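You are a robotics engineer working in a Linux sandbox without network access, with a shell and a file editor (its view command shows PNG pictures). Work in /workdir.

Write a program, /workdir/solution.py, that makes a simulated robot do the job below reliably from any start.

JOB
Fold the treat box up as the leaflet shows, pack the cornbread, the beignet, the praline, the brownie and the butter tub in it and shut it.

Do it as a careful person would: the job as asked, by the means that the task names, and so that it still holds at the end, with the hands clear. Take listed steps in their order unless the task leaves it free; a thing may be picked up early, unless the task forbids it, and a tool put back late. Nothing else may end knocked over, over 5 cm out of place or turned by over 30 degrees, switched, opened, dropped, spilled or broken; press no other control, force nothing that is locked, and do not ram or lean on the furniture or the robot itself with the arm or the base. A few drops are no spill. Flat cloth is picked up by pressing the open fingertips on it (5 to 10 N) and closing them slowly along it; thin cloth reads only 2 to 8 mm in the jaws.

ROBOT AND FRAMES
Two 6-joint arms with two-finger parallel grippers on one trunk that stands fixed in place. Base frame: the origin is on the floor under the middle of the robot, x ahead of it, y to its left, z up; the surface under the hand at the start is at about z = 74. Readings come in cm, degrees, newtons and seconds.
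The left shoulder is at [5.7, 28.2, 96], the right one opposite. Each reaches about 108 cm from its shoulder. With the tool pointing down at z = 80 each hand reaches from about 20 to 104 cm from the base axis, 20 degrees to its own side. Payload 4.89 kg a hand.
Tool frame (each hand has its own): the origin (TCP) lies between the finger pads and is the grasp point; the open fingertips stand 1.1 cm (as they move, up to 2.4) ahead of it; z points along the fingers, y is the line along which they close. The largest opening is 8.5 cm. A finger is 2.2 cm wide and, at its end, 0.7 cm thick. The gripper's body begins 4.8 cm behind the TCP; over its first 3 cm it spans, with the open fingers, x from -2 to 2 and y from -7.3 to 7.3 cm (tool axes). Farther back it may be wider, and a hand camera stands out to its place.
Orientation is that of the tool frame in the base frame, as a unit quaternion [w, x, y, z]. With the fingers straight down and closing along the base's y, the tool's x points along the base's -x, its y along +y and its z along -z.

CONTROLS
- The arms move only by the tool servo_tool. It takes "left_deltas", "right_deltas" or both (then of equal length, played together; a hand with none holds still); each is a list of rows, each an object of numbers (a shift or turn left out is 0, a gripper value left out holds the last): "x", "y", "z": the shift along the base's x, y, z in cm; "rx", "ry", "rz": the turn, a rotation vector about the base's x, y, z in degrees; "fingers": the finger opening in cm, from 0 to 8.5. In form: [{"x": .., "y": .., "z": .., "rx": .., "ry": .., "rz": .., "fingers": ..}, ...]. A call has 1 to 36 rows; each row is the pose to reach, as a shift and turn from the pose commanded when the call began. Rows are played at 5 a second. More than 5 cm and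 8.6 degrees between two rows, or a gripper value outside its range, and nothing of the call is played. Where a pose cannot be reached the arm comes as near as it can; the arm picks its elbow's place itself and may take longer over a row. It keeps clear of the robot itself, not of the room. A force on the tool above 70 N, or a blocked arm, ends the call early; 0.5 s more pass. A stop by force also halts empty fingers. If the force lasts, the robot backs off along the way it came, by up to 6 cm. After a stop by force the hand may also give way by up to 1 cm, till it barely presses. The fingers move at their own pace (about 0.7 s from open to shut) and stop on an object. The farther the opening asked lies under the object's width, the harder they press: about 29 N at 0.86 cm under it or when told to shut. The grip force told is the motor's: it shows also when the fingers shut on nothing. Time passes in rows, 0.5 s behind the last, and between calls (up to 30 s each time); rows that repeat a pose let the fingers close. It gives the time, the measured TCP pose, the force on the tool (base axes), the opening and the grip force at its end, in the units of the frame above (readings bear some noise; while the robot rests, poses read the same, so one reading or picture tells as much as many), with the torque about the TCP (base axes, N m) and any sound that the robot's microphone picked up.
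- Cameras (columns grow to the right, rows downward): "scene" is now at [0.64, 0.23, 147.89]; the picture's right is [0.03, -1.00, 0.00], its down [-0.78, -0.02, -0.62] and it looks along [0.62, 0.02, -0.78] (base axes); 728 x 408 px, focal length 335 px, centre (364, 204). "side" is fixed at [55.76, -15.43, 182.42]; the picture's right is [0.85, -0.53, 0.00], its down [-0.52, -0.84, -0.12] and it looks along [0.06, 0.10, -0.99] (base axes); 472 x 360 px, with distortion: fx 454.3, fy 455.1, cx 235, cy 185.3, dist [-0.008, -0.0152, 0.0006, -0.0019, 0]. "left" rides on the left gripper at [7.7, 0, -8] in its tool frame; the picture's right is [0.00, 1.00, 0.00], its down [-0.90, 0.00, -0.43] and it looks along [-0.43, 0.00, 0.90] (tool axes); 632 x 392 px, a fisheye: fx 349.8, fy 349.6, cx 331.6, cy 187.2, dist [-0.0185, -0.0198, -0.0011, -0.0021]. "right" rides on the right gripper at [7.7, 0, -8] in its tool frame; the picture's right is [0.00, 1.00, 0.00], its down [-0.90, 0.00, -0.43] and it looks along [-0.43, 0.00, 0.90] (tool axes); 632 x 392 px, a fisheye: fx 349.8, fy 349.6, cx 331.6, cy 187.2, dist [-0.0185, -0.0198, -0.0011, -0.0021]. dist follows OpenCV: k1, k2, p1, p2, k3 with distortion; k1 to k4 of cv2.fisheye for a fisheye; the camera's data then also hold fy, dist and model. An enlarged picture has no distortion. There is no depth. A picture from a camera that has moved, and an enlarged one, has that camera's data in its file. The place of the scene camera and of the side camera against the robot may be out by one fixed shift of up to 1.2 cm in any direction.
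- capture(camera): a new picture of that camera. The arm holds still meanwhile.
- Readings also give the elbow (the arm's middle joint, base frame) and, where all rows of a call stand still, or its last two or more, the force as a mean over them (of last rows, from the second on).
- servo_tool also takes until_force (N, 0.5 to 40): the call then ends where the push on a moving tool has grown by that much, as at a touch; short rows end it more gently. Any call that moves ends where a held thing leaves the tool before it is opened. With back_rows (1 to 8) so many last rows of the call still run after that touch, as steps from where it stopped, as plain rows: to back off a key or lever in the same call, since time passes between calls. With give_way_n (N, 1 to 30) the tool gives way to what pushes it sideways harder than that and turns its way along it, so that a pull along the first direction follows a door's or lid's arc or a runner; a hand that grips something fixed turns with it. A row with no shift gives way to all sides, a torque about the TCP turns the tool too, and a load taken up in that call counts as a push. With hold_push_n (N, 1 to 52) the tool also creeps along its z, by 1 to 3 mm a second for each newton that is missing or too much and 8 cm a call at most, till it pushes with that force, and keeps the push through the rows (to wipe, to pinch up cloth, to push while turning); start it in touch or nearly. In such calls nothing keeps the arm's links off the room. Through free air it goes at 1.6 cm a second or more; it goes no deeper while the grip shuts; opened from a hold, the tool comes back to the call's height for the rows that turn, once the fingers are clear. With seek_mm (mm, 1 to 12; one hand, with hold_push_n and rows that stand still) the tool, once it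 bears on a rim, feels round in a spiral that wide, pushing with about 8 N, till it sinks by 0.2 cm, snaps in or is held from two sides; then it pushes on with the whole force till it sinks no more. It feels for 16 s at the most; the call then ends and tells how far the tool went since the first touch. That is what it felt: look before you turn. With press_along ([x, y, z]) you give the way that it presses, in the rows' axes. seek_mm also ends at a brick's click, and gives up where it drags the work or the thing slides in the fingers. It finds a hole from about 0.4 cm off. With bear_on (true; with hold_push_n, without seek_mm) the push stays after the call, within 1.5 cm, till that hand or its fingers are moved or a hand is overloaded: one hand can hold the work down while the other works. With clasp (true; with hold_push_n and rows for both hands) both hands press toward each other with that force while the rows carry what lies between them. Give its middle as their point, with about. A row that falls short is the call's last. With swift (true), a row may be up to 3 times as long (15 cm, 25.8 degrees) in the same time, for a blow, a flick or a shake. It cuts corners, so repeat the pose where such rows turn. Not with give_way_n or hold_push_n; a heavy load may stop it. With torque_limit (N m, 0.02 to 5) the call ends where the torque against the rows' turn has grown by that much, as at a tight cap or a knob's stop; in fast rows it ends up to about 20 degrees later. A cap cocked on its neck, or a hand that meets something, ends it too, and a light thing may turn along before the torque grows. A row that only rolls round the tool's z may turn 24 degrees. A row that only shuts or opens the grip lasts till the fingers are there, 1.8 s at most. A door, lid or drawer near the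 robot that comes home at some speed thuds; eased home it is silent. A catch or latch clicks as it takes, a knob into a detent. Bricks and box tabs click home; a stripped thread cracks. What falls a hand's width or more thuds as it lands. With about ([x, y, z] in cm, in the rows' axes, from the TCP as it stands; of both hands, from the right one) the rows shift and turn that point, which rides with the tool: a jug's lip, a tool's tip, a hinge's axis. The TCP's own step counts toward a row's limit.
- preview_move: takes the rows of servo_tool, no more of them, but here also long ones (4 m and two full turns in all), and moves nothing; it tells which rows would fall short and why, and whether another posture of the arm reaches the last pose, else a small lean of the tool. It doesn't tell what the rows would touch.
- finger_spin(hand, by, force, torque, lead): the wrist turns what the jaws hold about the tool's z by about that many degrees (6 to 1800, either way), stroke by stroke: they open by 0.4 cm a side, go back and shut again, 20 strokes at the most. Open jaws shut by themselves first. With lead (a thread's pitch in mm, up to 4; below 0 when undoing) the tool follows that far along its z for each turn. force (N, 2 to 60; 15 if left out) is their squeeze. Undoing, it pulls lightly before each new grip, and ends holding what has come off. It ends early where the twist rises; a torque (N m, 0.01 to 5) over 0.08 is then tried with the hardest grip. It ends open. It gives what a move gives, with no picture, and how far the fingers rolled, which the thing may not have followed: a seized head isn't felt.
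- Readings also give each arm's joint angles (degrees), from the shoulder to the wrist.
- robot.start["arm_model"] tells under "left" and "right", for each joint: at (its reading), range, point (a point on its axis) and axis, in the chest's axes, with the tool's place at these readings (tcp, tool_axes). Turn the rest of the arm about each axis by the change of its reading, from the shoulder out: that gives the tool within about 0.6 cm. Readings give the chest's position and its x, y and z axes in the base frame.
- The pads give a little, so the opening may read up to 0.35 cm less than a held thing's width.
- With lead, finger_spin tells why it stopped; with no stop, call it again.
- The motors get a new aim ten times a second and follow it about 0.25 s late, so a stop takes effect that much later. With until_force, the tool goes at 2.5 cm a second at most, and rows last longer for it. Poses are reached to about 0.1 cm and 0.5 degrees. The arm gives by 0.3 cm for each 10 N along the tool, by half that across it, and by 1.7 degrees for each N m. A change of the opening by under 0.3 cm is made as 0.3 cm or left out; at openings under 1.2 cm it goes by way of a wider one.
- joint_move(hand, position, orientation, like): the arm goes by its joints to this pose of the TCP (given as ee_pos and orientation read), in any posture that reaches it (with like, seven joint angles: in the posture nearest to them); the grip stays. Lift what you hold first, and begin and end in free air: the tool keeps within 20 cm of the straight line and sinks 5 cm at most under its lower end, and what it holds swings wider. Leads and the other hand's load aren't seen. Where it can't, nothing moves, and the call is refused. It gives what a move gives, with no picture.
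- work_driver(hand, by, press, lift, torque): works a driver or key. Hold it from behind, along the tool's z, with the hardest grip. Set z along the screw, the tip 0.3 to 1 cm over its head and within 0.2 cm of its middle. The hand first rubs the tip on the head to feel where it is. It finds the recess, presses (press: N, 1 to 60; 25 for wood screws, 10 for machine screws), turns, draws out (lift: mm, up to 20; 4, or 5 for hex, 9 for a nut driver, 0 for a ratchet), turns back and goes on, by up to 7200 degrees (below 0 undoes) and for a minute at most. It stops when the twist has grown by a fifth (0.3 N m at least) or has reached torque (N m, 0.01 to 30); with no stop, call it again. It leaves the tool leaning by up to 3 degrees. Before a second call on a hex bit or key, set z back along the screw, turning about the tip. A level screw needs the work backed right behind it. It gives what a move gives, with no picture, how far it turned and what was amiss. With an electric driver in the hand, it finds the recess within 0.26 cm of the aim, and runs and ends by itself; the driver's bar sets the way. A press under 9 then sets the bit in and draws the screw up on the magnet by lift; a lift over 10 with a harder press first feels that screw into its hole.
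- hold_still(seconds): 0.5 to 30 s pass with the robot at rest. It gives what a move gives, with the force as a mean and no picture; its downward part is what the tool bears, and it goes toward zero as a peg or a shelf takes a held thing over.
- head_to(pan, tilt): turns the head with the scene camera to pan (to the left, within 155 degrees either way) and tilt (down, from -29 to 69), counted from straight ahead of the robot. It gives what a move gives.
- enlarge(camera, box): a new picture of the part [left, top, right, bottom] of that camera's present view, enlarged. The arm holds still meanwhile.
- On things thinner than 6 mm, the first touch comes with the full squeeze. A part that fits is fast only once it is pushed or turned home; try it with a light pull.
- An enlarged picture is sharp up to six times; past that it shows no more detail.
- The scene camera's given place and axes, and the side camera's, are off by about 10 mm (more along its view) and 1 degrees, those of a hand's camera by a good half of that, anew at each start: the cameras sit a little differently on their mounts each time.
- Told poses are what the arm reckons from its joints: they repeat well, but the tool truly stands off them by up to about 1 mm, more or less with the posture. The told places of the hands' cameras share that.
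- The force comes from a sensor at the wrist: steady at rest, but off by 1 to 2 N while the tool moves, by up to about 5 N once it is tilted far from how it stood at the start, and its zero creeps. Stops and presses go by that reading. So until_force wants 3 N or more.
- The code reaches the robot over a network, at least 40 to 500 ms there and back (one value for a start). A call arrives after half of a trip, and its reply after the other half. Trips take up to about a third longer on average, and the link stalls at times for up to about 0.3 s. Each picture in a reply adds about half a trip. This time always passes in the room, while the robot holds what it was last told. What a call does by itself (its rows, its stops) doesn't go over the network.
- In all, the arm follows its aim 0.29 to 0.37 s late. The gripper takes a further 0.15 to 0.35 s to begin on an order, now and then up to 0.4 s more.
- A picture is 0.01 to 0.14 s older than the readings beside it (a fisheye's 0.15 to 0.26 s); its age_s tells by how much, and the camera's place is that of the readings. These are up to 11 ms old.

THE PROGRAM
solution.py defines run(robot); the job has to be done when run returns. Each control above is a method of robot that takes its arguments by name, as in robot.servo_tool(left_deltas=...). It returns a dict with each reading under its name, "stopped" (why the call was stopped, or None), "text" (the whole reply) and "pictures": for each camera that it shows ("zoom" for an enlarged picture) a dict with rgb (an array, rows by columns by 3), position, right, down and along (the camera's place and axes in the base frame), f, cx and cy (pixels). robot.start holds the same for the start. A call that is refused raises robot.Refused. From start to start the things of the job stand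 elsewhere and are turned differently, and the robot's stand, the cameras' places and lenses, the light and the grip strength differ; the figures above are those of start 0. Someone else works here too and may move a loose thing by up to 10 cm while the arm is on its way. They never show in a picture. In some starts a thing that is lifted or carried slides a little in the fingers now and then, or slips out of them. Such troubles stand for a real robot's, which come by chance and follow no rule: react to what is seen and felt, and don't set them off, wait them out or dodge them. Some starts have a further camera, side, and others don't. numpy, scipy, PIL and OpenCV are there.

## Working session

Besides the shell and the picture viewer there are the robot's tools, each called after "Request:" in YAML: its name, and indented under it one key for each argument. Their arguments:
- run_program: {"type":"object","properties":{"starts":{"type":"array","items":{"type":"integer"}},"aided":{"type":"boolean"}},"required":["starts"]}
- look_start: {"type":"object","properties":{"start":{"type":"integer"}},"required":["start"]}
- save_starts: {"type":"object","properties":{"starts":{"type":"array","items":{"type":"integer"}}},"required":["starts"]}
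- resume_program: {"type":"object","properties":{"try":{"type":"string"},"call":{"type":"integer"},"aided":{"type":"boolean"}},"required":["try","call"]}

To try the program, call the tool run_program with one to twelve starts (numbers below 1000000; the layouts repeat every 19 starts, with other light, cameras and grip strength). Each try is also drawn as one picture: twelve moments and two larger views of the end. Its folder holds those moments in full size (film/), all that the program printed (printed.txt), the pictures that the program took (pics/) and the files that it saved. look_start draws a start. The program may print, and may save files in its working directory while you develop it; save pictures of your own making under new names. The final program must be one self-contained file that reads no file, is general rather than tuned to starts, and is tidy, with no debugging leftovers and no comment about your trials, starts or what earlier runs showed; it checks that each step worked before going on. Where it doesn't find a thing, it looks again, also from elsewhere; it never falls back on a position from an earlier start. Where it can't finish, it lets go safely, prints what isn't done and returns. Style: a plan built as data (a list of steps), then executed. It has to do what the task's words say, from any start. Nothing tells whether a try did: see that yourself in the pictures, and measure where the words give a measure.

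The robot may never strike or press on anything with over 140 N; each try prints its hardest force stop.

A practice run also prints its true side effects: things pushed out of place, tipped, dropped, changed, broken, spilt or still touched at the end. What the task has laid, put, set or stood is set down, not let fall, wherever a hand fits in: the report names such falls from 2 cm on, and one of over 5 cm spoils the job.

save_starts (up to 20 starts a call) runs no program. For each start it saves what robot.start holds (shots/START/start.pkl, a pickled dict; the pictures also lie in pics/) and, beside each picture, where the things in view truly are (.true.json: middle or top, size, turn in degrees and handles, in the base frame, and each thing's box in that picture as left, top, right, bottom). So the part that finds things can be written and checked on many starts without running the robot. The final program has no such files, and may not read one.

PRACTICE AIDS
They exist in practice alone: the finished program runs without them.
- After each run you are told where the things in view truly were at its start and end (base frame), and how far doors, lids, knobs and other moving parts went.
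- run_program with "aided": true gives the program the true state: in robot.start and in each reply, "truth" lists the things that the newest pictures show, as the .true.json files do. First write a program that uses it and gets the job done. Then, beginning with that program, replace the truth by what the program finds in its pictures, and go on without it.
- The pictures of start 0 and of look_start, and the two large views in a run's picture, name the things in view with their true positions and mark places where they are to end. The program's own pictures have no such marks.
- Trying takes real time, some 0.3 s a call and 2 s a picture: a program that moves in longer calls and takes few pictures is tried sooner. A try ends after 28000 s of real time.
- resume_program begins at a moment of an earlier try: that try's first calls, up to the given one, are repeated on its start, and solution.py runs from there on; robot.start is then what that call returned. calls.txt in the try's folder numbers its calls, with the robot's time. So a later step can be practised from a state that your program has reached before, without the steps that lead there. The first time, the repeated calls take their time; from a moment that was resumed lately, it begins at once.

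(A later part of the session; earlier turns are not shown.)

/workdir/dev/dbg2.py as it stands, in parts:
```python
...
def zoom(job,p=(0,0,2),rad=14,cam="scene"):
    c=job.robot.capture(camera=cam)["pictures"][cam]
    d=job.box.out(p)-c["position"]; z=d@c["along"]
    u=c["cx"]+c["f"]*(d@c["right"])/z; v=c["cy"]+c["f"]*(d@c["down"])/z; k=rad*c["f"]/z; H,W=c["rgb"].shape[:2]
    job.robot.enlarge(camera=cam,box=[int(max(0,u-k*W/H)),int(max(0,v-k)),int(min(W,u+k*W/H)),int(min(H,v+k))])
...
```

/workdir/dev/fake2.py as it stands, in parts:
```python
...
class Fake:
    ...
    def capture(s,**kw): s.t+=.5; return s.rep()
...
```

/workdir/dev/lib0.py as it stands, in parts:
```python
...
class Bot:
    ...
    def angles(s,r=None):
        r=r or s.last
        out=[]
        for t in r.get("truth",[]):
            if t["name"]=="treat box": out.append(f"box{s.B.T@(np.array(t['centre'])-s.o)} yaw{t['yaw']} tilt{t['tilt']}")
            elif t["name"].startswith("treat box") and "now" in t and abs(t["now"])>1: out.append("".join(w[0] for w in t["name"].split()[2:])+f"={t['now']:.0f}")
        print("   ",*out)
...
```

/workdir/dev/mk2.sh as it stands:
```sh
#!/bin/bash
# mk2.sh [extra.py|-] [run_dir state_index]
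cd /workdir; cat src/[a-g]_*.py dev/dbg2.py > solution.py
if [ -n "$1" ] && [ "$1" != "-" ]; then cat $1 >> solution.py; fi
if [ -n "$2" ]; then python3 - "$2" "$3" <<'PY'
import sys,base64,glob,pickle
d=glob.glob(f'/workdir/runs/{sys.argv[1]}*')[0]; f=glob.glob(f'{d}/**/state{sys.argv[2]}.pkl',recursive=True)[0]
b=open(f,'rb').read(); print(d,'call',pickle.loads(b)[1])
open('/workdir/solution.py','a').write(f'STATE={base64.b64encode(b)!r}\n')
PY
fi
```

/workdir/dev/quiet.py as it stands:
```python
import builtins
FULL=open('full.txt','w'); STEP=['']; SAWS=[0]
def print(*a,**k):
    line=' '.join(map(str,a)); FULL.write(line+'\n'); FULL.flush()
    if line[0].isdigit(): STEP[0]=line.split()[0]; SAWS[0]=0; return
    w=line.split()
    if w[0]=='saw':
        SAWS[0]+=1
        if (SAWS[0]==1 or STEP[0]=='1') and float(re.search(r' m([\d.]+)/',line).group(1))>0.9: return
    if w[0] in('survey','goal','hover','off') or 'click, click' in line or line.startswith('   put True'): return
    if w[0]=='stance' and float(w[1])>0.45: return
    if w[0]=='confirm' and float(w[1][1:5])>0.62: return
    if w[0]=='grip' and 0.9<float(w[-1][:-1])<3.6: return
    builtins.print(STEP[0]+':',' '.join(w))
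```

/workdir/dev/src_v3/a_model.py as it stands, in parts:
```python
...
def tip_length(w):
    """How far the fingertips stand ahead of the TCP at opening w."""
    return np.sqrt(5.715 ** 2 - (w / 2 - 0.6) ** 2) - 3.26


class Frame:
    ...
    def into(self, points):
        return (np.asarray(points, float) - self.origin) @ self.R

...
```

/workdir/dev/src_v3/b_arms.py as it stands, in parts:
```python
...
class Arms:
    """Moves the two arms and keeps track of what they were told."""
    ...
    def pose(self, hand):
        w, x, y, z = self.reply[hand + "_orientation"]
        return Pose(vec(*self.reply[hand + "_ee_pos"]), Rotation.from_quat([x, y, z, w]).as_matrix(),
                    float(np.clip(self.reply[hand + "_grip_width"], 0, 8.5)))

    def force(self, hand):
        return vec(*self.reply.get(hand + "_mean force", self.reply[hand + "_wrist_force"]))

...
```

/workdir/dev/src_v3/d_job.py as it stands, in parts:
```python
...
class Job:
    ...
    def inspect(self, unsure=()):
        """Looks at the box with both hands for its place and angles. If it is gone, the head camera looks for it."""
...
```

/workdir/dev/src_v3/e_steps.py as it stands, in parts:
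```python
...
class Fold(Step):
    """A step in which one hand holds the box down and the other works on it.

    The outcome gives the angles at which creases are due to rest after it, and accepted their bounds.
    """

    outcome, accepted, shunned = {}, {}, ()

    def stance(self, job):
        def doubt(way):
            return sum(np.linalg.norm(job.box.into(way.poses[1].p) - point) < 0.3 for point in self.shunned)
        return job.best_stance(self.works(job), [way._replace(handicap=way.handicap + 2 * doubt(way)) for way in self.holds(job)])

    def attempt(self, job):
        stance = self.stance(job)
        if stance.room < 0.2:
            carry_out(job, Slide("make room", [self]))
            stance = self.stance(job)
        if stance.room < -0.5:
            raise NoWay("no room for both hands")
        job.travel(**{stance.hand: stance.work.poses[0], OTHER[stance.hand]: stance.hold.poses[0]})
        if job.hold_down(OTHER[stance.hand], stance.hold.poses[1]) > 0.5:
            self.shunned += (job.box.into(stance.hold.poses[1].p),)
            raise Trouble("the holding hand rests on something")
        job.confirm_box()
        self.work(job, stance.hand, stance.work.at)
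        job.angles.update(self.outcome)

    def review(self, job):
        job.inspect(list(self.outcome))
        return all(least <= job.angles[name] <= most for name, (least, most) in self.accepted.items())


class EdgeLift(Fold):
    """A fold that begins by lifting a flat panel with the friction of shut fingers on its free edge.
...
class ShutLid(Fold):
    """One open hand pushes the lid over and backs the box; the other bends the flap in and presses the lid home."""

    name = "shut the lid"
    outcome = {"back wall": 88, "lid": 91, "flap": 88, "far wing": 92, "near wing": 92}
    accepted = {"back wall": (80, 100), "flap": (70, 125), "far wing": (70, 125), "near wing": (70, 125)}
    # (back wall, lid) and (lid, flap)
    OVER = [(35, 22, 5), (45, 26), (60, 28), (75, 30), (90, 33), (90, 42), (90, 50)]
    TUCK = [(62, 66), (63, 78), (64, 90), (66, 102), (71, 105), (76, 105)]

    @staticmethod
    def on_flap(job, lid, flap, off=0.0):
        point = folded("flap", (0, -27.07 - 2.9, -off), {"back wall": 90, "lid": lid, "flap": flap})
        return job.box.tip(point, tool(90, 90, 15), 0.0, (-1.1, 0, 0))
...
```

```bash
cd /workdir; python3 - <<'E'
p='src/e_steps.py'; s=open(p).read()
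s=s.replace('''"far wing": (70, 125), "near wing": (70, 125)}''','''"far wing": (55, 125), "near wing": (55, 125)}''')
s=s.replace('''    The outcome gives the angles at which creases are due to rest after it, and accepted their bounds.
    """

    outcome, accepted, shunned = {}, {}, ()
''','''    The outcome gives the angles at which creases are due to rest after it, and accepted their bounds.
    These widen a little each time that the work is done again, since the angles are not seen exactly.
    """

    outcome, accepted, shunned, worked = {}, {}, (), 0
''')
s=s.replace('''        job.angles.update(self.outcome)

    def review(self, job):
        job.inspect(list(self.outcome))
        return all(least <= job.angles[name] <= most for name, (least, most) in self.accepted.items())
''','''        job.angles.update(self.outcome)
        self.worked += 1

    def review(self, job):
        job.inspect(list(self.outcome))
        slack = 3 * max(self.worked - 1, 0)
        return all(least - slack <= job.angles[name] <= most + slack for name, (least, most) in self.accepted.items())
''')
open(p,'w').write(s)
E
dev/mk2.sh dev/quiet.py; ls pics | head; ls runs/00[1-4]*/pics | head -40
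```

```text
runs/002_start0/pics:
000_left.json
000_left.png
000_right.json
000_right.png
000_scene.json
000_scene.png
000_side.json
000_side.png
001_zoom.json
001_zoom.png
002_zoom.json
002_zoom.png
003_zoom.json
003_zoom.png
004_zoom.json
004_zoom.png
005_zoom.json
005_zoom.png
006_zoom.json
006_zoom.png
007_zoom.json
007_zoom.png
008_zoom.json
008_zoom.png
009_zoom.json
009_zoom.png
010_zoom.json
010_zoom.png

runs/003_start9/pics:
000_left.json
000_left.png
000_right.json
000_right.png
000_scene.json
000_scene.png
000_side.json
000_side.png
001_zoom.json
```

Request:
run_program:
  starts: [52,53,54,55,75,76]
  aided: true

```text
start 52: the program ran to its end; ended at 1099 s after 566 calls; force stops 1, the hardest at 70 N; side effects: none; picture: runs/088_start52/film.png
truly, at the start (base frame, cm): treat box middle [40.4, -17.8, 74.1], turned 151.0 degrees; cornbread middle [32.8, 25.8, 75.9], turned -88.0 degrees; treat box inside top [40.3, -17.9, 74.2], turned 151.0 degrees; beignet middle [32.3, 9.8, 76.0], turned -89.0 degrees; praline middle [40.9, 21.5, 75.7], turned -72.0 degrees; brownie middle [32.5, 17.8, 75.8], turned -98.0 degrees; butter tub middle [40.6, 13.6, 75.9], turned -92.0 degrees; treat box left front ear middle [55.2, -14.4, 74.1], turned to -0.0 degrees (shut 90.0, open 0.0); box leaflet middle [56.9, 25.5, 87.3], turned -90.0 degrees; treat box inner wall middle [48.2, -3.8, 74.1], turned to -0.0 degrees (shut 90.0, open 0.0); treat box wall top middle [46.8, -6.3, 74.1], turned to -0.0 degrees (shut 90.0, open 0.0); treat box left side middle [50.3, -23.3, 74.1], turned to -0.0 degrees (shut 90.0, open 0.0); treat box front wall middle [45.4, -8.9, 74.1], turned to -0.0 degrees (shut 90.0, open 0.0); door lever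 middle [72.2, 71.1, 102.1], turned to -0.0 degrees (shut 0.0, open 40.0); treat box left back ear middle [45.3, -32.1, 74.1], turned to 0.0 degrees (shut 90.0, open 0.0); treat box right front ear middle [35.5, -3.4, 74.1], turned to -0.0 degrees (shut 90.0, open 0.0)
truly, at the end (base frame, cm): treat box middle [41.4, -6.1, 74.1], turned 179.0 degrees; cornbread middle [44.8, -10.6, 75.3], turned -89.0 degrees; treat box inside top [41.4, -6.2, 74.2], turned 179.0 degrees; beignet middle [38.0, -10.5, 75.4], turned -91.0 degrees; praline middle [36.8, -4.2, 75.1], turned -90.0 degrees; brownie middle [46.4, -4.4, 75.2], turned -90.0 degrees; butter tub middle [41.5, -4.5, 75.3], turned -107.0 degrees; treat box wall top middle [41.4, 1.1, 79.5], turned to 88.2 degrees (shut 90.0, open 0.0); treat box lid middle [41.4, -6.7, 79.5], turned to 92.5 degrees (shut 90.0, open 0.0); treat box lid flap middle [41.4, 0.5, 77.1], turned to 87.4 degrees (shut 90.0, open 0.0); treat box left front ear middle [47.0, 1.1, 76.7], turned to 89.6 degrees (shut 90.0, open 0.0); treat box inner wall middle [41.4, 0.8, 76.9], turned to 91.0 degrees (shut 90.0, open 0.0); treat box front wall middle [41.4, 1.4, 76.8], turned to 89.5 degrees (shut 90.0, open 0.0); treat box left lid wing middle [49.3, -6.4, 77.4], turned to 98.2 degrees (shut 90.0, open 0.0); treat box left side middle [49.9, -6.2, 76.8], turned to 91.2 degrees (shut 90.0, open 0.0); treat box back wall middle [41.3, -13.7, 76.8], turned to 87.8 degrees (shut 90.0, open 0.0)
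truly, parts that move: treat box left front ear turns from 90 (shut) to 0 (open) degrees: -0 at the start, -65.7 to 151.2 on the way, 89.6 at the end; treat box inner wall turns from 90 (shut) to 0 (open) degrees: -0 at the start, -0 to 107.2 on the way, 91 at the end; treat box wall top turns from 90 (shut) to 0 (open) degrees: -0 at the start, -0 to 102.8 on the way, 88.2 at the end; treat box left side turns from 90 (shut) to 0 (open) degrees: -0 at the start, -0 to 159.4 on the way, 91.2 at the end; treat box front wall turns from 90 (shut) to 0 (open) degrees: -0 at the start, -0.1 to 90.5 on the way, 89.5 at the end; door lever turns from 0 (shut) to 40 (open) degrees: -0 at the start, -0 to -0 on the way, -0 at the end; treat box left back ear turns from 90 (shut) to 0 (open) degrees: 0 at the start, -65.6 to 154.9 on the way, 89.6 at the end; treat box right front ear turns from 90 (shut) to 0 (open) degrees: -0 at the start, -59 to 151.1 on the way, 89.6 at the end
13: ! 299 ['stopped in row 5 (right hand): the force on the tool passed its limit at 70 N (the readings are from after the', 'stopped in row 5 (right hand): the force on the tool passed its limit at 70 N (the reading']
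13: a move ended early (stopped in row 5 (right hand): the force on the tool passed its limit at 70 N (the readings are from after the stop); the commanded pose is now the measured one)
13: saw [0.03 0.13]-0.1 m1.00/655 nw98/99
22: ALL DONE t1097

start 53: the program ran to its end; ended at 1121 s after 548 calls; force stops 0; side effects: none; picture: runs/088_start53/film.png
truly, at the start (base frame, cm): treat box middle [40.6, -24.0, 74.1], turned -153.0 degrees; cornbread middle [28.3, 22.5, 75.9], turned -86.0 degrees; treat box inside top [40.6, -24.1, 74.2], turned -153.0 degrees; beignet middle [28.3, 6.5, 76.0], turned -87.0 degrees; praline middle [36.5, 18.5, 75.7], turned -70.0 degrees; brownie middle [28.3, 14.5, 75.8], turned -96.0 degrees; butter tub middle [36.5, 10.5, 75.9], turned -90.0 degrees; treat box left back ear middle [55.2, -27.8, 74.1], turned to 0.0 degrees (shut 90.0, open 0.0); treat box left lid wing middle [59.1, -37.3, 74.1], turned to 0.0 degrees (shut 90.0, open 0.0); treat box left side middle [50.6, -18.8, 74.1], turned to -0.0 degrees (shut 90.0, open 0.0); box leaflet middle [51.9, 20.5, 87.3], turned -90.0 degrees; treat box back wall middle [45.2, -33.0, 74.1], turned to -0.0 degrees (shut 90.0, open 0.0); treat box lid middle [49.7, -41.7, 74.1], turned to 0.0 degrees (shut 90.0, open 0.0); treat box left front ear middle [46.0, -9.8, 74.1], turned to -0.0 degrees (shut 90.0, open 0.0); treat box lid flap middle [54.0, -50.1, 74.1], turned to 0.0 degrees (shut 90.0, open 0.0); treat box front wall middle [35.9, -14.9, 74.1], turned to -0.0 degrees (shut 90.0, open 0.0)
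truly, at the end (base frame, cm): treat box middle [33.6, -12.1, 74.1], turned -161.0 degrees; cornbread middle [38.1, -15.4, 75.3], turned -160.0 degrees; treat box inside top [33.6, -12.2, 74.2], turned -161.0 degrees; beignet middle [31.9, -17.5, 75.4], turned -69.0 degrees; praline middle [28.4, -12.0, 75.1], turned -69.0 degrees; brownie middle [37.5, -8.8, 75.2], turned -159.0 degrees; butter tub middle [33.2, -10.8, 75.3], turned -113.0 degrees; treat box wall top middle [31.2, -5.3, 79.5], turned to 88.0 degrees (shut 90.0, open 0.0); treat box lid middle [33.8, -12.6, 79.5], turned to 92.3 degrees (shut 90.0, open 0.0); treat box lid flap middle [31.4, -5.8, 77.2], turned to 87.6 degrees (shut 90.0, open 0.0); treat box inner wall middle [31.3, -5.5, 76.9], turned to 91.3 degrees (shut 90.0, open 0.0); treat box front wall middle [31.1, -5.0, 76.8], turned to 89.5 degrees (shut 90.0, open 0.0); treat box left front ear middle [36.5, -3.4, 76.8], turned to 89.6 degrees (shut 90.0, open 0.0); treat box left lid wing middle [41.1, -9.7, 77.4], turned to 98.9 degrees (shut 90.0, open 0.0); treat box right front ear middle [25.9, -7.1, 76.7], turned to 89.6 degrees (shut 90.0, open 0.0); treat box right back ear middle [30.6, -20.8, 76.7], turned to 89.6 degrees (shut 90.0, open 0.0)
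truly, parts that move: treat box left back ear turns from 90 (shut) to 0 (open) degrees: 0 at the start, -68.5 to 154 on the way, 89.5 at the end; treat box left lid wing turns from 90 (shut) to 0 (open) degrees: 0 at the start, 0 to 168.9 on the way, 98.9 at the end; treat box left side turns from 90 (shut) to 0 (open) degrees: -0 at the start, -0 to 160.3 on the way, 90.1 at the end; treat box back wall turns from 90 (shut) to 0 (open) degrees: -0 at the start, -0.4 to 90.5 on the way, 87.8 at the end; treat box lid turns from 90 (shut) to 0 (open) degrees: 0 at the start, -0.1 to 92.3 on the way, 92.3 at the end; treat box left front ear turns from 90 (shut) to 0 (open) degrees: -0 at the start, -68.6 to 155.9 on the way, 89.6 at the end; treat box lid flap turns from 90 (shut) to 0 (open) degrees: 0 at the start, 0 to 110.1 on the way, 87.6 at the end; treat box front wall turns from 90 (shut) to 0 (open) degrees: -0 at the start, -0.1 to 90.5 on the way, 89.5 at the end
16: confirm m0.57/659 [-0.08 0.11]-0.1
17: grip 4.43 reads 4.44 5.4N
22: confirm m0.61/613 [-0.01 -0.43]+1.0
22: ALL DONE t1119

start 54: the program ran to its end; ended at 1167 s after 575 calls; force stops 0; side effects: none; picture: runs/088_start54/film.png
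truly, at the start (base frame, cm): treat box middle [42.3, -21.7, 74.1], turned 157.0 degrees; cornbread middle [26.1, 21.6, 75.9], turned -83.0 degrees; treat box inside top [42.2, -21.8, 74.2], turned 157.0 degrees; beignet middle [26.9, 5.6, 76.0], turned -84.0 degrees; praline middle [34.5, 18.0, 75.7], turned -67.0 degrees; brownie middle [26.5, 13.6, 75.8], turned -93.0 degrees; butter tub middle [34.9, 10.0, 75.9], turned -87.0 degrees; box leaflet middle [51.9, 20.5, 87.3], turned -90.0 degrees; treat box left front ear middle [56.6, -16.7, 74.1], turned to -0.0 degrees (shut 90.0, open 0.0); treat box front wall middle [46.2, -12.3, 74.1], turned to -0.0 degrees (shut 90.0, open 0.0); treat box wall top middle [47.4, -9.6, 74.1], turned to -0.0 degrees (shut 90.0, open 0.0); treat box inner wall middle [48.5, -6.9, 74.1], turned to -0.0 degrees (shut 90.0, open 0.0); treat box left side middle [52.7, -26.1, 74.1], turned to -0.0 degrees (shut 90.0, open 0.0); treat box right front ear middle [35.8, -7.9, 74.1], turned to -0.0 degrees (shut 90.0, open 0.0); teal cutting board middle [30.5, 13.8, 74.4], turned -87.0 degrees; treat box left back ear middle [48.7, -35.4, 74.1], turned to 0.0 degrees (shut 90.0, open 0.0)
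truly, at the end (base frame, cm): treat box middle [33.5, -12.9, 74.1], turned -160.0 degrees; cornbread middle [38.1, -16.1, 75.3], turned -161.0 degrees; treat box inside top [33.5, -13.1, 74.2], turned -160.0 degrees; beignet middle [31.9, -18.4, 75.4], turned -70.0 degrees; praline middle [28.5, -12.8, 75.1], turned -70.0 degrees; brownie middle [37.5, -9.8, 75.2], turned -70.0 degrees; butter tub middle [33.0, -11.4, 75.3], turned -111.0 degrees; treat box wall top middle [31.0, -6.1, 79.5], turned to 87.8 degrees (shut 90.0, open 0.0); treat box lid middle [33.6, -13.5, 79.4], turned to 92.6 degrees (shut 90.0, open 0.0); treat box lid flap middle [31.2, -6.7, 77.1], turned to 87.3 degrees (shut 90.0, open 0.0); treat box inner wall middle [31.1, -6.4, 76.9], turned to 91.4 degrees (shut 90.0, open 0.0); treat box front wall middle [30.9, -5.9, 76.8], turned to 89.5 degrees (shut 90.0, open 0.0); treat box left front ear middle [36.3, -4.2, 76.7], turned to 89.6 degrees (shut 90.0, open 0.0); treat box left lid wing middle [41.0, -10.5, 77.4], turned to 98.9 degrees (shut 90.0, open 0.0); treat box right back ear middle [30.6, -21.7, 76.7], turned to 89.6 degrees (shut 90.0, open 0.0); treat box right front ear middle [25.7, -8.0, 76.7], turned to 89.6 degrees (shut 90.0, open 0.0)
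truly, parts that move: treat box left front ear turns from 90 (shut) to 0 (open) degrees: -0 at the start, -62.4 to 151.2 on the way, 89.6 at the end; treat box front wall turns from 90 (shut) to 0 (open) degrees: -0 at the start, -0.1 to 90.5 on the way, 89.5 at the end; treat box wall top turns from 90 (shut) to 0 (open) degrees: -0 at the start, -0 to 102.2 on the way, 87.8 at the end; treat box inner wall turns from 90 (shut) to 0 (open) degrees: -0 at the start, -0 to 108.2 on the way, 91.4 at the end; treat box left side turns from 90 (shut) to 0 (open) degrees: -0 at the start, -0 to 158.5 on the way, 91.2 at the end; treat box right front ear turns from 90 (shut) to 0 (open) degrees: -0 at the start, -62.7 to 151.9 on the way, 89.6 at the end; treat box left back ear turns from 90 (shut) to 0 (open) degrees: 0 at the start, -62.3 to 153.4 on the way, 89.6 at the end; treat box lid turns from 90 (shut) to 0 (open) degrees: 0 at the start, -0.1 to 92.6 on the way, 92.6 at the end
4: stance -0.3 left cam80 lean0@-180 hold [ 4. -16.] cam180 lean25@0
4: saw [ 0.03 -0.04]+0.1 m1.00/782 ns92/92 nbe88/89
7: stance -1.7 left cam80 lean0@-180 hold [ -0. -11.] cam-120 lean12@-120
7: saw [0.04 0.02]+0.1 m1.00/918 fs92/92 ffe88/89
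22: ALL DONE t1165

start 55: the program ran to its end; ended at 1138 s after 567 calls; force stops 1, the hardest at 70 N; side effects: none; picture: runs/088_start55/film.png
truly, at the start (base frame, cm): treat box middle [41.5, -21.8, 74.1], turned 175.0 degrees; cornbread middle [32.2, 30.6, 75.9], turned -85.0 degrees; treat box inside top [41.5, -21.9, 74.2], turned 175.0 degrees; beignet middle [32.4, 14.6, 76.0], turned -86.0 degrees; praline middle [40.5, 26.8, 75.7], turned -69.0 degrees; brownie middle [32.3, 22.6, 75.8], turned -95.0 degrees; butter tub middle [40.6, 18.8, 75.9], turned -89.0 degrees; box leaflet middle [57.0, 24.0, 87.3], turned -91.0 degrees; treat box left front ear middle [53.7, -12.8, 74.1], turned to -0.0 degrees (shut 90.0, open 0.0); treat box inner wall middle [43.0, -5.9, 74.1], turned to -0.0 degrees (shut 90.0, open 0.0); treat box wall top middle [42.8, -8.8, 74.1], turned to -0.0 degrees (shut 90.0, open 0.0); treat box front wall middle [42.5, -11.7, 74.1], turned to -0.0 degrees (shut 90.0, open 0.0); teal cutting board middle [36.3, 22.7, 74.4], turned -89.0 degrees; treat box left side middle [52.8, -22.9, 74.1], turned to -0.0 degrees (shut 90.0, open 0.0); treat box right front ear middle [31.2, -10.6, 74.1], turned to -0.0 degrees (shut 90.0, open 0.0); treat box left back ear middle [51.8, -32.9, 74.1], turned to 0.0 degrees (shut 90.0, open 0.0)
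truly, at the end (base frame, cm): treat box middle [41.5, -5.9, 74.1], turned 179.0 degrees; cornbread middle [44.8, -10.3, 75.3], turned -92.0 degrees; treat box inside top [41.5, -6.0, 74.2], turned 179.0 degrees; beignet middle [38.2, -10.4, 75.4], turned -91.0 degrees; praline middle [36.9, -3.9, 75.1], turned -90.0 degrees; brownie middle [46.8, -4.2, 75.2], turned -90.0 degrees; butter tub middle [41.8, -4.2, 75.3], turned -114.0 degrees; treat box wall top middle [41.6, 1.4, 79.5], turned to 88.3 degrees (shut 90.0, open 0.0); treat box lid middle [41.5, -6.4, 79.4], turned to 92.6 degrees (shut 90.0, open 0.0); treat box lid flap middle [41.6, 0.8, 77.1], turned to 87.3 degrees (shut 90.0, open 0.0); treat box left front ear middle [47.2, 1.3, 76.7], turned to 89.6 degrees (shut 90.0, open 0.0); treat box inner wall middle [41.6, 1.1, 76.9], turned to 91.0 degrees (shut 90.0, open 0.0); treat box front wall middle [41.6, 1.6, 76.8], turned to 89.5 degrees (shut 90.0, open 0.0); treat box left lid wing middle [49.4, -6.2, 77.4], turned to 98.3 degrees (shut 90.0, open 0.0); treat box left side middle [50.0, -6.0, 76.8], turned to 91.3 degrees (shut 90.0, open 0.0); treat box back wall middle [41.3, -13.4, 76.8], turned to 87.8 degrees (shut 90.0, open 0.0)
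truly, parts that move: treat box left front ear turns from 90 (shut) to 0 (open) degrees: -0 at the start, -67.4 to 151.8 on the way, 89.6 at the end; treat box inner wall turns from 90 (shut) to 0 (open) degrees: -0 at the start, -0 to 105.9 on the way, 91 at the end; treat box wall top turns from 90 (shut) to 0 (open) degrees: -0 at the start, -0 to 103 on the way, 88.3 at the end; treat box front wall turns from 90 (shut) to 0 (open) degrees: -0 at the start, -0.1 to 90.5 on the way, 89.5 at the end; treat box left side turns from 90 (shut) to 0 (open) degrees: -0 at the start, -0 to 159.9 on the way, 91.3 at the end; treat box right front ear turns from 90 (shut) to 0 (open) degrees: -0 at the start, -60.7 to 151.7 on the way, 89.6 at the end; treat box left back ear turns from 90 (shut) to 0 (open) degrees: 0 at the start, -67.3 to 153.9 on the way, 89.6 at the end; treat box left lid wing turns from 90 (shut) to 0 (open) degrees: 0 at the start, 0 to 167.5 on the way, 98.3 at the end
13: ! 287 ['stopped in row 4 (right hand): the force on the tool passed its limit at 70 N (the readings are from after the', 'stopped in row 4 (right hand): the force on the tool passed its limit at 70 N (the reading']
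13: a move ended early (stopped in row 4 (right hand): the force on the tool passed its limit at 70 N (the readings are from after the stop); the commanded pose is now the measured one)
13: saw [-0.08 0.06]-0.0 m0.99/763 nw98/99
22: ALL DONE t1136

start 75: the program ran to its end; ended at 1328 s after 543 calls; force stops 0; side effects: none; picture: runs/088_start75/film.png
truly, at the start (base frame, cm): treat box middle [40.1, -22.9, 74.1], turned 154.0 degrees; cornbread middle [26.8, 20.2, 75.9], turned -84.0 degrees; treat box inside top [40.0, -23.1, 74.2], turned 154.0 degrees; beignet middle [27.3, 4.3, 76.0], turned -85.0 degrees; praline middle [35.1, 16.5, 75.7], turned -68.0 degrees; brownie middle [27.1, 12.2, 75.8], turned -94.0 degrees; butter tub middle [35.4, 8.5, 75.9], turned -88.0 degrees; box leaflet middle [52.9, 21.3, 87.3], turned -91.0 degrees; treat box left side middle [50.2, -27.9, 74.1], turned to -0.0 degrees (shut 90.0, open 0.0); treat box left back ear middle [45.8, -36.9, 74.1], turned to 0.0 degrees (shut 90.0, open 0.0); treat box left front ear middle [54.6, -18.7, 74.1], turned to -0.0 degrees (shut 90.0, open 0.0); treat box left lid wing middle [40.5, -45.7, 74.1], turned to 0.0 degrees (shut 90.0, open 0.0); treat box back wall middle [35.6, -32.1, 74.1], turned to -0.0 degrees (shut 90.0, open 0.0); treat box front wall middle [44.5, -13.8, 74.1], turned to -0.0 degrees (shut 90.0, open 0.0); teal cutting board middle [31.1, 12.4, 74.4], turned -88.0 degrees; treat box wall top middle [45.8, -11.1, 74.1], turned to -0.0 degrees (shut 90.0, open 0.0)
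truly, at the end (base frame, cm): treat box middle [37.1, -13.1, 74.1], turned -171.0 degrees; cornbread middle [41.2, -17.0, 75.3], turned -82.0 degrees; treat box inside top [37.2, -13.2, 74.2], turned -171.0 degrees; beignet middle [34.8, -18.1, 75.4], turned -81.0 degrees; praline middle [31.9, -12.1, 75.1], turned -81.0 degrees; brownie middle [41.7, -10.7, 75.2], turned -81.0 degrees; butter tub middle [36.9, -11.6, 75.3], turned -103.0 degrees; treat box wall top middle [36.0, -5.9, 79.5], turned to 88.6 degrees (shut 90.0, open 0.0); treat box lid middle [37.2, -13.7, 79.5], turned to 92.4 degrees (shut 90.0, open 0.0); treat box lid flap middle [36.1, -6.6, 77.1], turned to 87.4 degrees (shut 90.0, open 0.0); treat box inner wall middle [36.1, -6.2, 76.9], turned to 90.7 degrees (shut 90.0, open 0.0); treat box front wall middle [36.0, -5.7, 76.8], turned to 89.5 degrees (shut 90.0, open 0.0); treat box left front ear middle [41.6, -5.1, 76.8], turned to 89.6 degrees (shut 90.0, open 0.0); treat box left lid wing middle [45.0, -12.1, 77.4], turned to 98.9 degrees (shut 90.0, open 0.0); treat box left side middle [45.7, -11.8, 76.8], turned to 89.8 degrees (shut 90.0, open 0.0); treat box back wall middle [38.3, -20.6, 76.8], turned to 87.8 degrees (shut 90.0, open 0.0)
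truly, parts that move: treat box left side turns from 90 (shut) to 0 (open) degrees: -0 at the start, -0 to 156.9 on the way, 89.8 at the end; treat box left back ear turns from 90 (shut) to 0 (open) degrees: 0 at the start, -56.3 to 153.2 on the way, 89.5 at the end; treat box left front ear turns from 90 (shut) to 0 (open) degrees: -0 at the start, -56.4 to 151.7 on the way, 89.6 at the end; treat box left lid wing turns from 90 (shut) to 0 (open) degrees: 0 at the start, 0 to 168 on the way, 98.9 at the end; treat box back wall turns from 90 (shut) to 0 (open) degrees: -0 at the start, -0.4 to 90.4 on the way, 87.8 at the end; treat box front wall turns from 90 (shut) to 0 (open) degrees: -0 at the start, -0.5 to 90.5 on the way, 89.5 at the end; treat box wall top turns from 90 (shut) to 0 (open) degrees: -0 at the start, -0.4 to 102.6 on the way, 88.6 at the end; treat box lid turns from 90 (shut) to 0 (open) degrees: 0 at the start, -0.1 to 92.4 on the way, 92.4 at the end
8: saw [0.09 0.05]+0.4 m0.90/888 fw43/41 wt11/12 iw9/11
19: grip 4.16 reads 4.16 5.0N
22: ALL DONE t1323

start 76: the program ran to its end; ended at 1331 s after 542 calls; force stops 0; side effects: none; picture: runs/088_start76/film.png
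truly, at the start (base frame, cm): treat box middle [77.2, -12.7, 74.1], turned -167.0 degrees; cornbread middle [38.9, 13.5, 75.9], turned -42.0 degrees; treat box inside top [77.3, -12.8, 74.2], turned -167.0 degrees; beignet middle [50.0, 1.9, 76.0], turned -43.0 degrees; praline middle [47.6, 16.3, 75.7], turned -26.0 degrees; brownie middle [44.4, 7.7, 75.8], turned -52.0 degrees; butter tub middle [53.1, 10.5, 75.9], turned -46.0 degrees; box leaflet middle [58.8, 30.4, 87.3], turned -45.0 degrees; treat box right side middle [66.2, -15.3, 74.1], turned to -0.0 degrees (shut 90.0, open 0.0); treat box right front ear middle [63.9, -5.4, 74.1], turned to -0.0 degrees (shut 90.0, open 0.0); treat box right back ear middle [68.6, -25.1, 74.1], turned to 0.0 degrees (shut 90.0, open 0.0); treat box front wall middle [74.9, -2.8, 74.1], turned to -0.0 degrees (shut 90.0, open 0.0); treat box right lid wing middle [71.9, -34.9, 74.1], turned to 0.0 degrees (shut 90.0, open 0.0); treat box wall top middle [74.2, 0.1, 74.1], turned to -0.0 degrees (shut 90.0, open 0.0); teal cutting board middle [47.3, 10.5, 74.4], turned -46.0 degrees; treat box back wall middle [79.6, -22.6, 74.1], turned to -0.0 degrees (shut 90.0, open 0.0)
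truly, at the end (base frame, cm): treat box middle [68.0, -8.2, 74.1], turned -176.0 degrees; cornbread middle [71.4, -12.3, 75.3], turned -88.0 degrees; beignet middle [65.1, -12.7, 75.4], turned -86.0 degrees; praline middle [63.0, -6.7, 75.1], turned -86.0 degrees; brownie middle [72.8, -6.1, 75.2], turned -86.0 degrees; butter tub middle [67.9, -6.5, 75.3], turned -59.0 degrees; treat box wall top middle [67.5, -1.0, 79.5], turned to 87.5 degrees (shut 90.0, open 0.0); treat box lid middle [68.0, -8.8, 79.4], turned to 92.6 degrees (shut 90.0, open 0.0); treat box left front ear middle [73.1, -0.6, 76.7], turned to 89.6 degrees (shut 90.0, open 0.0); treat box lid flap middle [67.5, -1.6, 77.1], turned to 87.3 degrees (shut 90.0, open 0.0); treat box inner wall middle [67.5, -1.3, 76.9], turned to 91.7 degrees (shut 90.0, open 0.0); treat box front wall middle [67.5, -0.8, 76.8], turned to 89.5 degrees (shut 90.0, open 0.0); treat box left back ear middle [74.1, -15.1, 76.7], turned to 89.5 degrees (shut 90.0, open 0.0); treat box left lid wing middle [75.9, -7.9, 77.4], turned to 98.5 degrees (shut 90.0, open 0.0); treat box back wall middle [68.5, -15.8, 76.8], turned to 87.8 degrees (shut 90.0, open 0.0); treat box left side middle [76.5, -7.7, 76.8], turned to 90.5 degrees (shut 90.0, open 0.0)
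truly, parts that move: treat box right side turns from 90 (shut) to 0 (open) degrees: -0 at the start, -0.1 to 158.4 on the way, 91.2 at the end; treat box right front ear turns from 90 (shut) to 0 (open) degrees: -0 at the start, -62.3 to 151.8 on the way, 89.6 at the end; treat box right back ear turns from 90 (shut) to 0 (open) degrees: 0 at the start, -62.2 to 153.5 on the way, 89.6 at the end; treat box front wall turns from 90 (shut) to 0 (open) degrees: -0 at the start, -0.4 to 90.5 on the way, 89.5 at the end; treat box right lid wing turns from 90 (shut) to 0 (open) degrees: 0 at the start, -0.5 to 165.2 on the way, 97.2 at the end; treat box wall top turns from 90 (shut) to 0 (open) degrees: -0 at the start, -0.4 to 102.9 on the way, 87.5 at the end; treat box back wall turns from 90 (shut) to 0 (open) degrees: -0 at the start, -1.2 to 90.5 on the way, 87.8 at the end; treat box lid turns from 90 (shut) to 0 (open) degrees: -0 at the start, -0.1 to 92.6 on the way, 92.6 at the end
7: saw [ 0.1 -0.02]-0.2 m0.88/563 fs91/91 ffe92/90
10: saw [0.03 0.03]+0.1 m0.88/509
15: stance 0.3 right cam180 lean26@-90 hold [-0. 8.] cam90 lean25@90
16: stance 0.3 right cam-90 lean30@-90 hold [0. 8.] cam90 lean25@90
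18: grip 4.54 reads 4.59 0.9N
18: ! 410 ['left hand out of reach, approached as far as the arm can: row 12 (row 12: the arm would meet the other arm; sh']
18: a move ended early (out of reach)
18: the beignet is not in view
20: grip 3.87 reads 3.96 0.7N
22: stance 0.2 right cam180 lean38@-90 hold [-0. 8.] cam90 lean25@90
22: ALL DONE t1326
```

```bash
cd /workdir; sed -n '/^17/,/^20/p' runs/088_start76/full.txt; sed -n '395,440p' runs/088_start76/calls.txt | cut -c1-150; echo; sed -n '/^12/,/^14/p' runs/088_start52/full.txt;  sed -n '280,305p' runs/088_start52/calls.txt | cut -c1-200
```

```text
17 pack the cornbread #363 t941
   hover [0.12 0.02]-0.1 right score1.0 turn0 lean0 open6.4
   grip 4.43 reads 4.51 1.4N
   put True [-0.07  0.    1.3 ]
18 pack the beignet #391 t1006
   hover [0.21 0.15]+8.9 right score1.0 turn0 lean0 open6.5
   grip 4.54 reads 4.59 0.9N
   ! 410 ['left hand out of reach, approached as far as the arm can: row 12 (row 12: the arm would meet the other arm; sh']
  a move ended early (out of reach)
  the beignet is not in view
   put True [-0.05  0.47  1.4 ]
19 pack the praline #423 t1076
   hover [-0.06  0.  ]+3.5 right score1.0 turn270 lean0 open6.1
   grip 4.16 reads 4.22 2.1N
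   put True [-0.09  0.15  1.1 ]
20 pack the brownie #460 t1152
395 1017.5 s servo_tool
396 1020.6 s servo_tool
397 1022.6 s servo_tool
398 1025.1 s servo_tool
399 1026.6 s hold_still
400 1028.0 s hold_still
401 1030.4 s servo_tool
402 1031.9 s hold_still
403 1033.3 s hold_still
404 1035.1 s servo_tool
405 1038.0 s servo_tool
406 1040.0 s servo_tool
407 1043.3 s servo_tool
408 1045.5 s servo_tool
409 1047.6 s servo_tool
410 1051.5 s servo_tool
411 1055.7 s servo_tool
412 1057.1 s hold_still
413 1057.6 s capture
414 1060.7 s servo_tool
415 1062.2 s hold_still
416 1062.7 s capture
417 1067.0 s servo_tool
418 1068.4 s hold_still
419 1068.8 s capture
420 1071.2 s servo_tool
421 1074.5 s servo_tool
422 1075.9 s hold_still
423 1076.3 s capture
424 1080.9 s servo_tool
425 1083.2 s servo_tool
426 1083.7 s capture
427 1085.7 s servo_tool
428 1088.9 s servo_tool
429 1090.9 s servo_tool
430 1093.4 s servo_tool
431 1094.8 s hold_still
432 1096.3 s hold_still
433 1098.5 s servo_tool
434 1101.0 s servo_tool
435 1102.5 s hold_still
436 1104.0 s hold_still
437 1106.1 s servo_tool
438 1108.7 s servo_tool
439 1110.1 s hold_still
440 1111.5 s hold_still

12 fold up the far wing #262 t528
   saw [0.01 0.12]-0.3 m1.00/666 fw100
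13 fold up the near wing #288 t578
   ! 299 ['stopped in row 5 (right hand): the force on the tool passed its limit at 70 N (the readings are from after the', 'stopped in row 5 (right hand): the force on the tool passed its limit at 70 N (the reading']
  a move ended early (stopped in row 5 (right hand): the force on the tool passed its limit at 70 N (the readings are from after the stop); the commanded pose is now the measured one)
   saw [-0.04  0.11]-0.2 m1.00/683 nw2
   saw [0.03 0.13]-0.1 m1.00/655 nw98/99
14 fold up the flap #332 t664
280 561.7 s servo_tool
281 565.2 s servo_tool
282 570.8 s hold_still
283 572.1 s servo_tool
284 574.0 s servo_tool
285 576.8 s servo_tool
286 577.8 s hold_still
287 577.9 s capture
288 578.0 s capture
289 584.2 s servo_tool
290 587.5 s servo_tool
291 589.3 s servo_tool
292 590.8 s servo_tool
293 590.9 s capture
294 591.0 s capture
295 592.8 s servo_tool
296 594.9 s servo_tool
297 596.4 s servo_tool
298 597.9 s servo_tool
299 599.3 s servo_tool
300 601.0 s servo_tool
301 602.9 s servo_tool
302 607.9 s servo_tool
303 609.0 s hold_still
304 609.0 s capture
305 609.1 s capture
```

```bash
cd /workdir; grep -h "goal\|survey" runs/088_start52/full.txt runs/088_start55/full.txt runs/086_start47/full.txt; grep -B3 -A3 "limit" runs/086_start47/full.txt | cut -c1-150; python3 dev/mo.py 2>&1 | head -5; head -20 dev/mo.py; ls runs/088_start52/pics | sed -n 1,400p | grep png | tr '\n' ' ' | cut -c1-1500
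```

```text
   survey [-0.07  0.1 ]-0.3 m0.98 box [ 15.89 -43.18] -29 board [ 0.19 -0.03]-0.0
   goal [ 17.   -43.05] 0
   off goal [-1.7 -0.1]-15.6
   off goal [-1.16  0.11]-8.9
   goal [ 17.   -31.94] 0
   survey [-0.05  0.04]-0.5 m1.00 box [ 16.96 -45.76] -5 board [ 0.1 -0.1]-1.0
   goal [ 17.   -41.27] 0
   off goal [-0.06 -1.3 ]-0.9
   goal [ 17.  -30.2] 0
   survey [0.08 0.05]-0.4 m1.00 box [ 25.69 -44.27] -15 board [ 0.43 -0.03]+0.0
   goal [ 17.   -41.27] 0
   off goal [ 1.51 -0.3 ]-3.6
   goal [ 17.   -30.19] 0
12 fold up the far wing #254 t534
   saw [0.07 0.11]-0.0 m1.00/632 fw102/100
13 fold up the near wing #280 t586
   ! 289 ['stopped in row 4 (right hand): the force on the tool passed its limit at 70 N (the readings are from after the', 'stopped in row 4 (right h
  a move ended early (stopped in row 4 (right hand): the force on the tool passed its limit at 70 N (the readings are from after the stop); the comman
   saw [0.06 0.07]-0.1 m1.00/679 nw0
   saw [0.09 0.08]+0.3 m1.00/641 nw97/99
14 fold up the flap #322 t666
Traceback (most recent call last):
  File "/workdir/dev/mo.py", line 3, in <module>
    out,cols,sc,*fs=sys.argv[1:]; cols=int(cols); sc=float(sc)
    ^^^^^^^^^^^^^^^
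ValueError: not enough values to unpack (expected at least 3, got 0)
import sys
from PIL import Image, ImageDraw
out,cols,sc,*fs=sys.argv[1:]; cols=int(cols); sc=float(sc)
ims=[Image.open(f).convert('RGB') for f in fs]; ims=[i.resize((int(i.width*sc),int(i.height*sc)),Image.LANCZOS) for i in ims]
w=max(i.width for i in ims);h=max(i.height for i in ims)
W=Image.new('RGB',(w*cols,h*((len(ims)+cols-1)//cols)))
for j,im in enumerate(ims):
    ImageDraw.Draw(im).text((3,3),fs[j][-34:],fill=(255,255,0)); W.paste(im,((j%cols)*w,(j//cols)*h))
W.save(out)
000_left.png 000_right.png 000_scene.png 000_side.png 001_scene.png 004_right.png 008_right.png 012_right.png 016_right.png 020_left.png 023_left.png 027_left.png 031_left.png 034_left.png 035_right.png 049_left.png 050_right.png 053_left.png 054_right.png 068_left.png 069_right.png 072_left.png 073_right.png 085_left.png 086_right.png 092_left.png 094_right.png 115_left.png 116_right.png 122_left.png 123_right.png 147_left.png 148_right.png 154_left.png 155_right.png 169_left.png 170_right.png 175_left.png 176_right.png 190_left.png 191_right.png 197_left.png 198_right.png 211_left.png 212_right.png 218_left.png 219_right.png 232_left.png 233_right.png 239_left.png 240_right.png 257_left.png 258_right.png 264_left.png 265_right.png 283_left.png 284_right.png 293_left.png 294_right.png 296_left.png 297_right.png 304_left.png 305_right.png 311_left.png 312_right.png 332_left.png 333_right.png 338_left.png 339_right.png 350_left.png 351_right.png 356_left.png 357_right.png 379_left.png 380_right.png 385_left.png 386_right.png 405_left.png 406_right.png 411_left.png 412_right.png 421_left.png 422_right.png 427_left.png 428_right.png 437_left.png 438_right.png 441_left.png 444_right.png 468_left.png 471_left.png 506_left.png 509_right.png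 546_left.png 549_left.png 568_left.png 572_right.png 595_left.png 600_left.png 601_right.png 620_left.png 621_right.png 622_scene.png 623_zoom.png 
```

```bash
cd /workdir; cat > dev/x9.py <<'E'
VERB[0]=True
JOB=[None]
_ti=Arms.take_in
def ti(self,reply):
    _ti(self,reply)
    job=JOB[0]
    if job:
        P=self.pose('right'); tip=job.box.into(P.p+P.R[:,2]*tip_length(P.w))
        print("    ",N[0],"tip",tip,"F",self.force('right')@job.box.R,"T",reply['right_wrist_torque'],"w",P.w,reply['right_joint angles'],"L",self.force('left')@job.box.R)
Arms.take_in=ti
_at=Fold.attempt
def at_(self,job):
    JOB[0]=job
    try: _at(self,job)
    except Trouble as t:
        print(job.arms.reply['text']); job.robot.capture(camera='right'); job.robot.capture(camera='left'); zoom(job,(-12,-21,0),10)
    raise SystemExit
Fold.attempt=at_
_run=run
def run(robot):
    try: _run(robot)
    except SystemExit: pass
E
dev/mk2.sh dev/x9.py 088_start52 13
```

```text
/workdir/runs/088_start52 call 288
```

Request:
resume_program:
  try: "088_start52"
  call: 288
  aided: true

```text
start 52: the program ran to its end; ended at 599 s after 15 calls; force stops 1, the hardest at 70 N; side effects: treat box lid is still touched; picture: runs/089_start52/film.png
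truly, at the start (base frame, cm): treat box middle [40.4, -17.8, 74.1], turned 151.0 degrees; cornbread middle [32.8, 25.8, 75.9], turned -88.0 degrees; treat box inside top [40.3, -17.9, 74.2], turned 151.0 degrees; beignet middle [32.3, 9.8, 76.0], turned -89.0 degrees; praline middle [40.9, 21.5, 75.7], turned -72.0 degrees; brownie middle [32.5, 17.8, 75.8], turned -98.0 degrees; butter tub middle [40.6, 13.6, 75.9], turned -92.0 degrees; treat box left front ear middle [55.2, -14.4, 74.1], turned to -0.0 degrees (shut 90.0, open 0.0); box leaflet middle [56.9, 25.5, 87.3], turned -90.0 degrees; treat box inner wall middle [48.2, -3.8, 74.1], turned to -0.0 degrees (shut 90.0, open 0.0); treat box wall top middle [46.8, -6.3, 74.1], turned to -0.0 degrees (shut 90.0, open 0.0); treat box left side middle [50.3, -23.3, 74.1], turned to -0.0 degrees (shut 90.0, open 0.0); treat box front wall middle [45.4, -8.9, 74.1], turned to -0.0 degrees (shut 90.0, open 0.0); door lever middle [72.2, 71.1, 102.1], turned to -0.0 degrees (shut 0.0, open 40.0); treat box left back ear middle [45.3, -32.1, 74.1], turned to 0.0 degrees (shut 90.0, open 0.0); treat box right front ear middle [35.5, -3.4, 74.1], turned to -0.0 degrees (shut 90.0, open 0.0)
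truly, at the end (base frame, cm): treat box middle [41.5, -6.5, 74.1], turned 180.0 degrees; cornbread middle [32.8, 25.8, 75.9], turned -88.0 degrees; treat box inside top [41.5, -6.6, 74.2], turned 180.0 degrees; beignet middle [32.3, 9.8, 76.0], turned -89.0 degrees; praline middle [40.9, 21.5, 75.7], turned -72.0 degrees; brownie middle [32.5, 17.8, 75.8], turned -98.0 degrees; butter tub middle [40.6, 13.6, 75.9], turned -92.0 degrees; treat box right lid wing middle [31.1, -26.8, 74.1], turned to 0.3 degrees (shut 90.0, open 0.0); treat box lid middle [41.4, -26.5, 74.1], turned to 0.1 degrees (shut 90.0, open 0.0); treat box back wall middle [41.5, -16.7, 74.1], turned to -0.1 degrees (shut 90.0, open 0.0); treat box left lid wing middle [49.4, -26.9, 76.2], turned to 98.7 degrees (shut 90.0, open 0.0); treat box left back ear middle [47.2, -13.7, 76.7], turned to 91.1 degrees (shut 90.0, open 0.0); treat box right back ear middle [35.8, -13.6, 76.7], turned to 90.8 degrees (shut 90.0, open 0.0); treat box lid flap middle [41.4, -35.8, 74.1], turned to 0.1 degrees (shut 90.0, open 0.0); treat box left side middle [50.1, -6.5, 76.8], turned to 91.3 degrees (shut 90.0, open 0.0); treat box right side middle [33.0, -6.4, 76.8], turned to 91.1 degrees (shut 90.0, open 0.0)
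truly, parts that move: treat box left front ear turns from 90 (shut) to 0 (open) degrees: -0 at the start, -65.7 to 151.2 on the way, 89.6 at the end; treat box inner wall turns from 90 (shut) to 0 (open) degrees: -0 at the start, -0 to 107.2 on the way, 91.1 at the end; treat box wall top turns from 90 (shut) to 0 (open) degrees: -0 at the start, -0 to 102.8 on the way, 88.2 at the end; treat box left side turns from 90 (shut) to 0 (open) degrees: -0 at the start, -0 to 159.4 on the way, 91.3 at the end; treat box front wall turns from 90 (shut) to 0 (open) degrees: -0 at the start, -0.1 to 90.5 on the way, 89.5 at the end; door lever turns from 0 (shut) to 40 (open) degrees: -0 at the start, -0 to -0 on the way, -0 at the end; treat box left back ear turns from 90 (shut) to 0 (open) degrees: 0 at the start, -65.6 to 154.9 on the way, 91.1 at the end; treat box right front ear turns from 90 (shut) to 0 (open) degrees: -0 at the start, -59 to 151.1 on the way, 89.6 at the end
 L [ 0.61 -1.15  1.23]
     290 tip [-14.98 -21.43   8.29] F [0.1 0.5 1.5] T [-0.05, -0.02, 0.04] w 0.0 [1.8, -16.3, 0.0, 148.5, 119.1, 89.5, 1.8] L [ 1.11 -1.09  0.7 ]
     291 tip [-14.97 -21.43   8.29] F [0.2 0.2 1.2] T [-0.01, 0.01, 0.04] w 0.0 [1.8, -16.3, 0.0, 148.5, 119.1, 89.5, 1.8] L [ 0.7 -0.9  2. ]
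     292 tip [-15.   -21.42   8.31] F [0.27 0.38 1.29] T [-0.03, 0.0, 0.04] w 0.0 [1.8, -16.3, 0.0, 148.5, 119.1, 89.5, 1.8] L [-1.19  1.03 15.27]
     295 tip [-14.9  -21.37   0.89] F [0.4  0.74 1.42] T [-0.08, -0.08, 0.08] w 0.0 [1.8, 0.6, 0.0, 154.1, 141.7, 89.5, 1.8] L [-1.72  0.97 19.25]
     296 tip [-14.88 -21.42   0.34] F [0.22 0.46 1.55] T [-0.04, 0.0, 0.03] w 0.0 [1.8, 2.1, 0.0, 154.4, 143.5, 89.5, 1.8] L [-1.5   1.05 19.26]
     297 tip [-14.92 -21.39   0.28] F [0.24 0.41 1.27] T [-0.04, 0.04, 0.03] w 0.0 [1.8, 2.3, 0.0, 154.4, 143.8, 89.5, 1.8] L [-1.39  0.98 19.27]
     298 tip [-14.92 -21.39   0.23] F [-0.37  0.14  5.92] T [-0.04, 0.02, 0.0] w 0.0 [1.8, 2.5, 0.0, 154.5, 144.0, 89.5, 1.8] L [-1.3   0.89 19.15]
   ! 299 ['stopped in row 5 (right hand): the force on the tool passed its limit at 70 N (the readings are from after the', 'stopped in row 5 (right hand): the force on the tool passed its limit at 70 N (the reading']
     299 tip [-14.32 -21.4    0.21] F [-1.84  0.21 17.52] T [-0.05, 0.0, 0.04] w 0.0 [1.7, 3.1, 0.0, 153.7, 143.8, 89.5, 1.8] L [-0.74  1.75 19.07]
t: 598.7
left_ee_pos: [43.46, -21.88, 76.75]
left_orientation: [-0.234, -0.664, 0.671, -0.232]
left_wrist_force: [0.4, -0.9, 3.2]
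left_mean force: [-0.73, 1.75, 19.07]
left_wrist_torque: [0.14, 0.1, -0.01]
left_grip_width: 2.45
left_finger_force: 0.0
left_joint angles: [39.9, 47.2, 0.0, 102.1, 176.0, 61.3, 136.3]
left_elbow: [29.51, 21.5, 124.88]
right_ee_pos: [27.63, -27.72, 76.57]
right_orientation: [-0.113, 0.001, 0.994, 0.001]
right_wrist_force: [-0.2, 0.8, 3.9]
right_mean force: [-1.84, 0.22, 17.52]
right_wrist_torque: [-0.05, 0.0, 0.04]
right_grip_width: 0.0
right_finger_force: 25.1
right_joint angles: [1.7, 3.1, 0.0, 153.7, 143.8, 89.5, 1.8]
right_elbow: [8.31, -41.23, 138.38]
right joints allow a turn about the tool's z of: [170.0, -170.0]
chest position: [0.01, 0.0, 96.01]
chest axes: [[1.0, 0.0, 0.0], [0.0, 1.0, -0.0001], [0.0, 0.0001, 1.0]]
head pan, tilt: [8.8, 60.4]
stops so far: 1, the hardest at 70 N
stopped in row 5 (right hand): the force on the tool passed its limit at 70 N (the readings are from after the stop); the commanded pose is now the measured one
```

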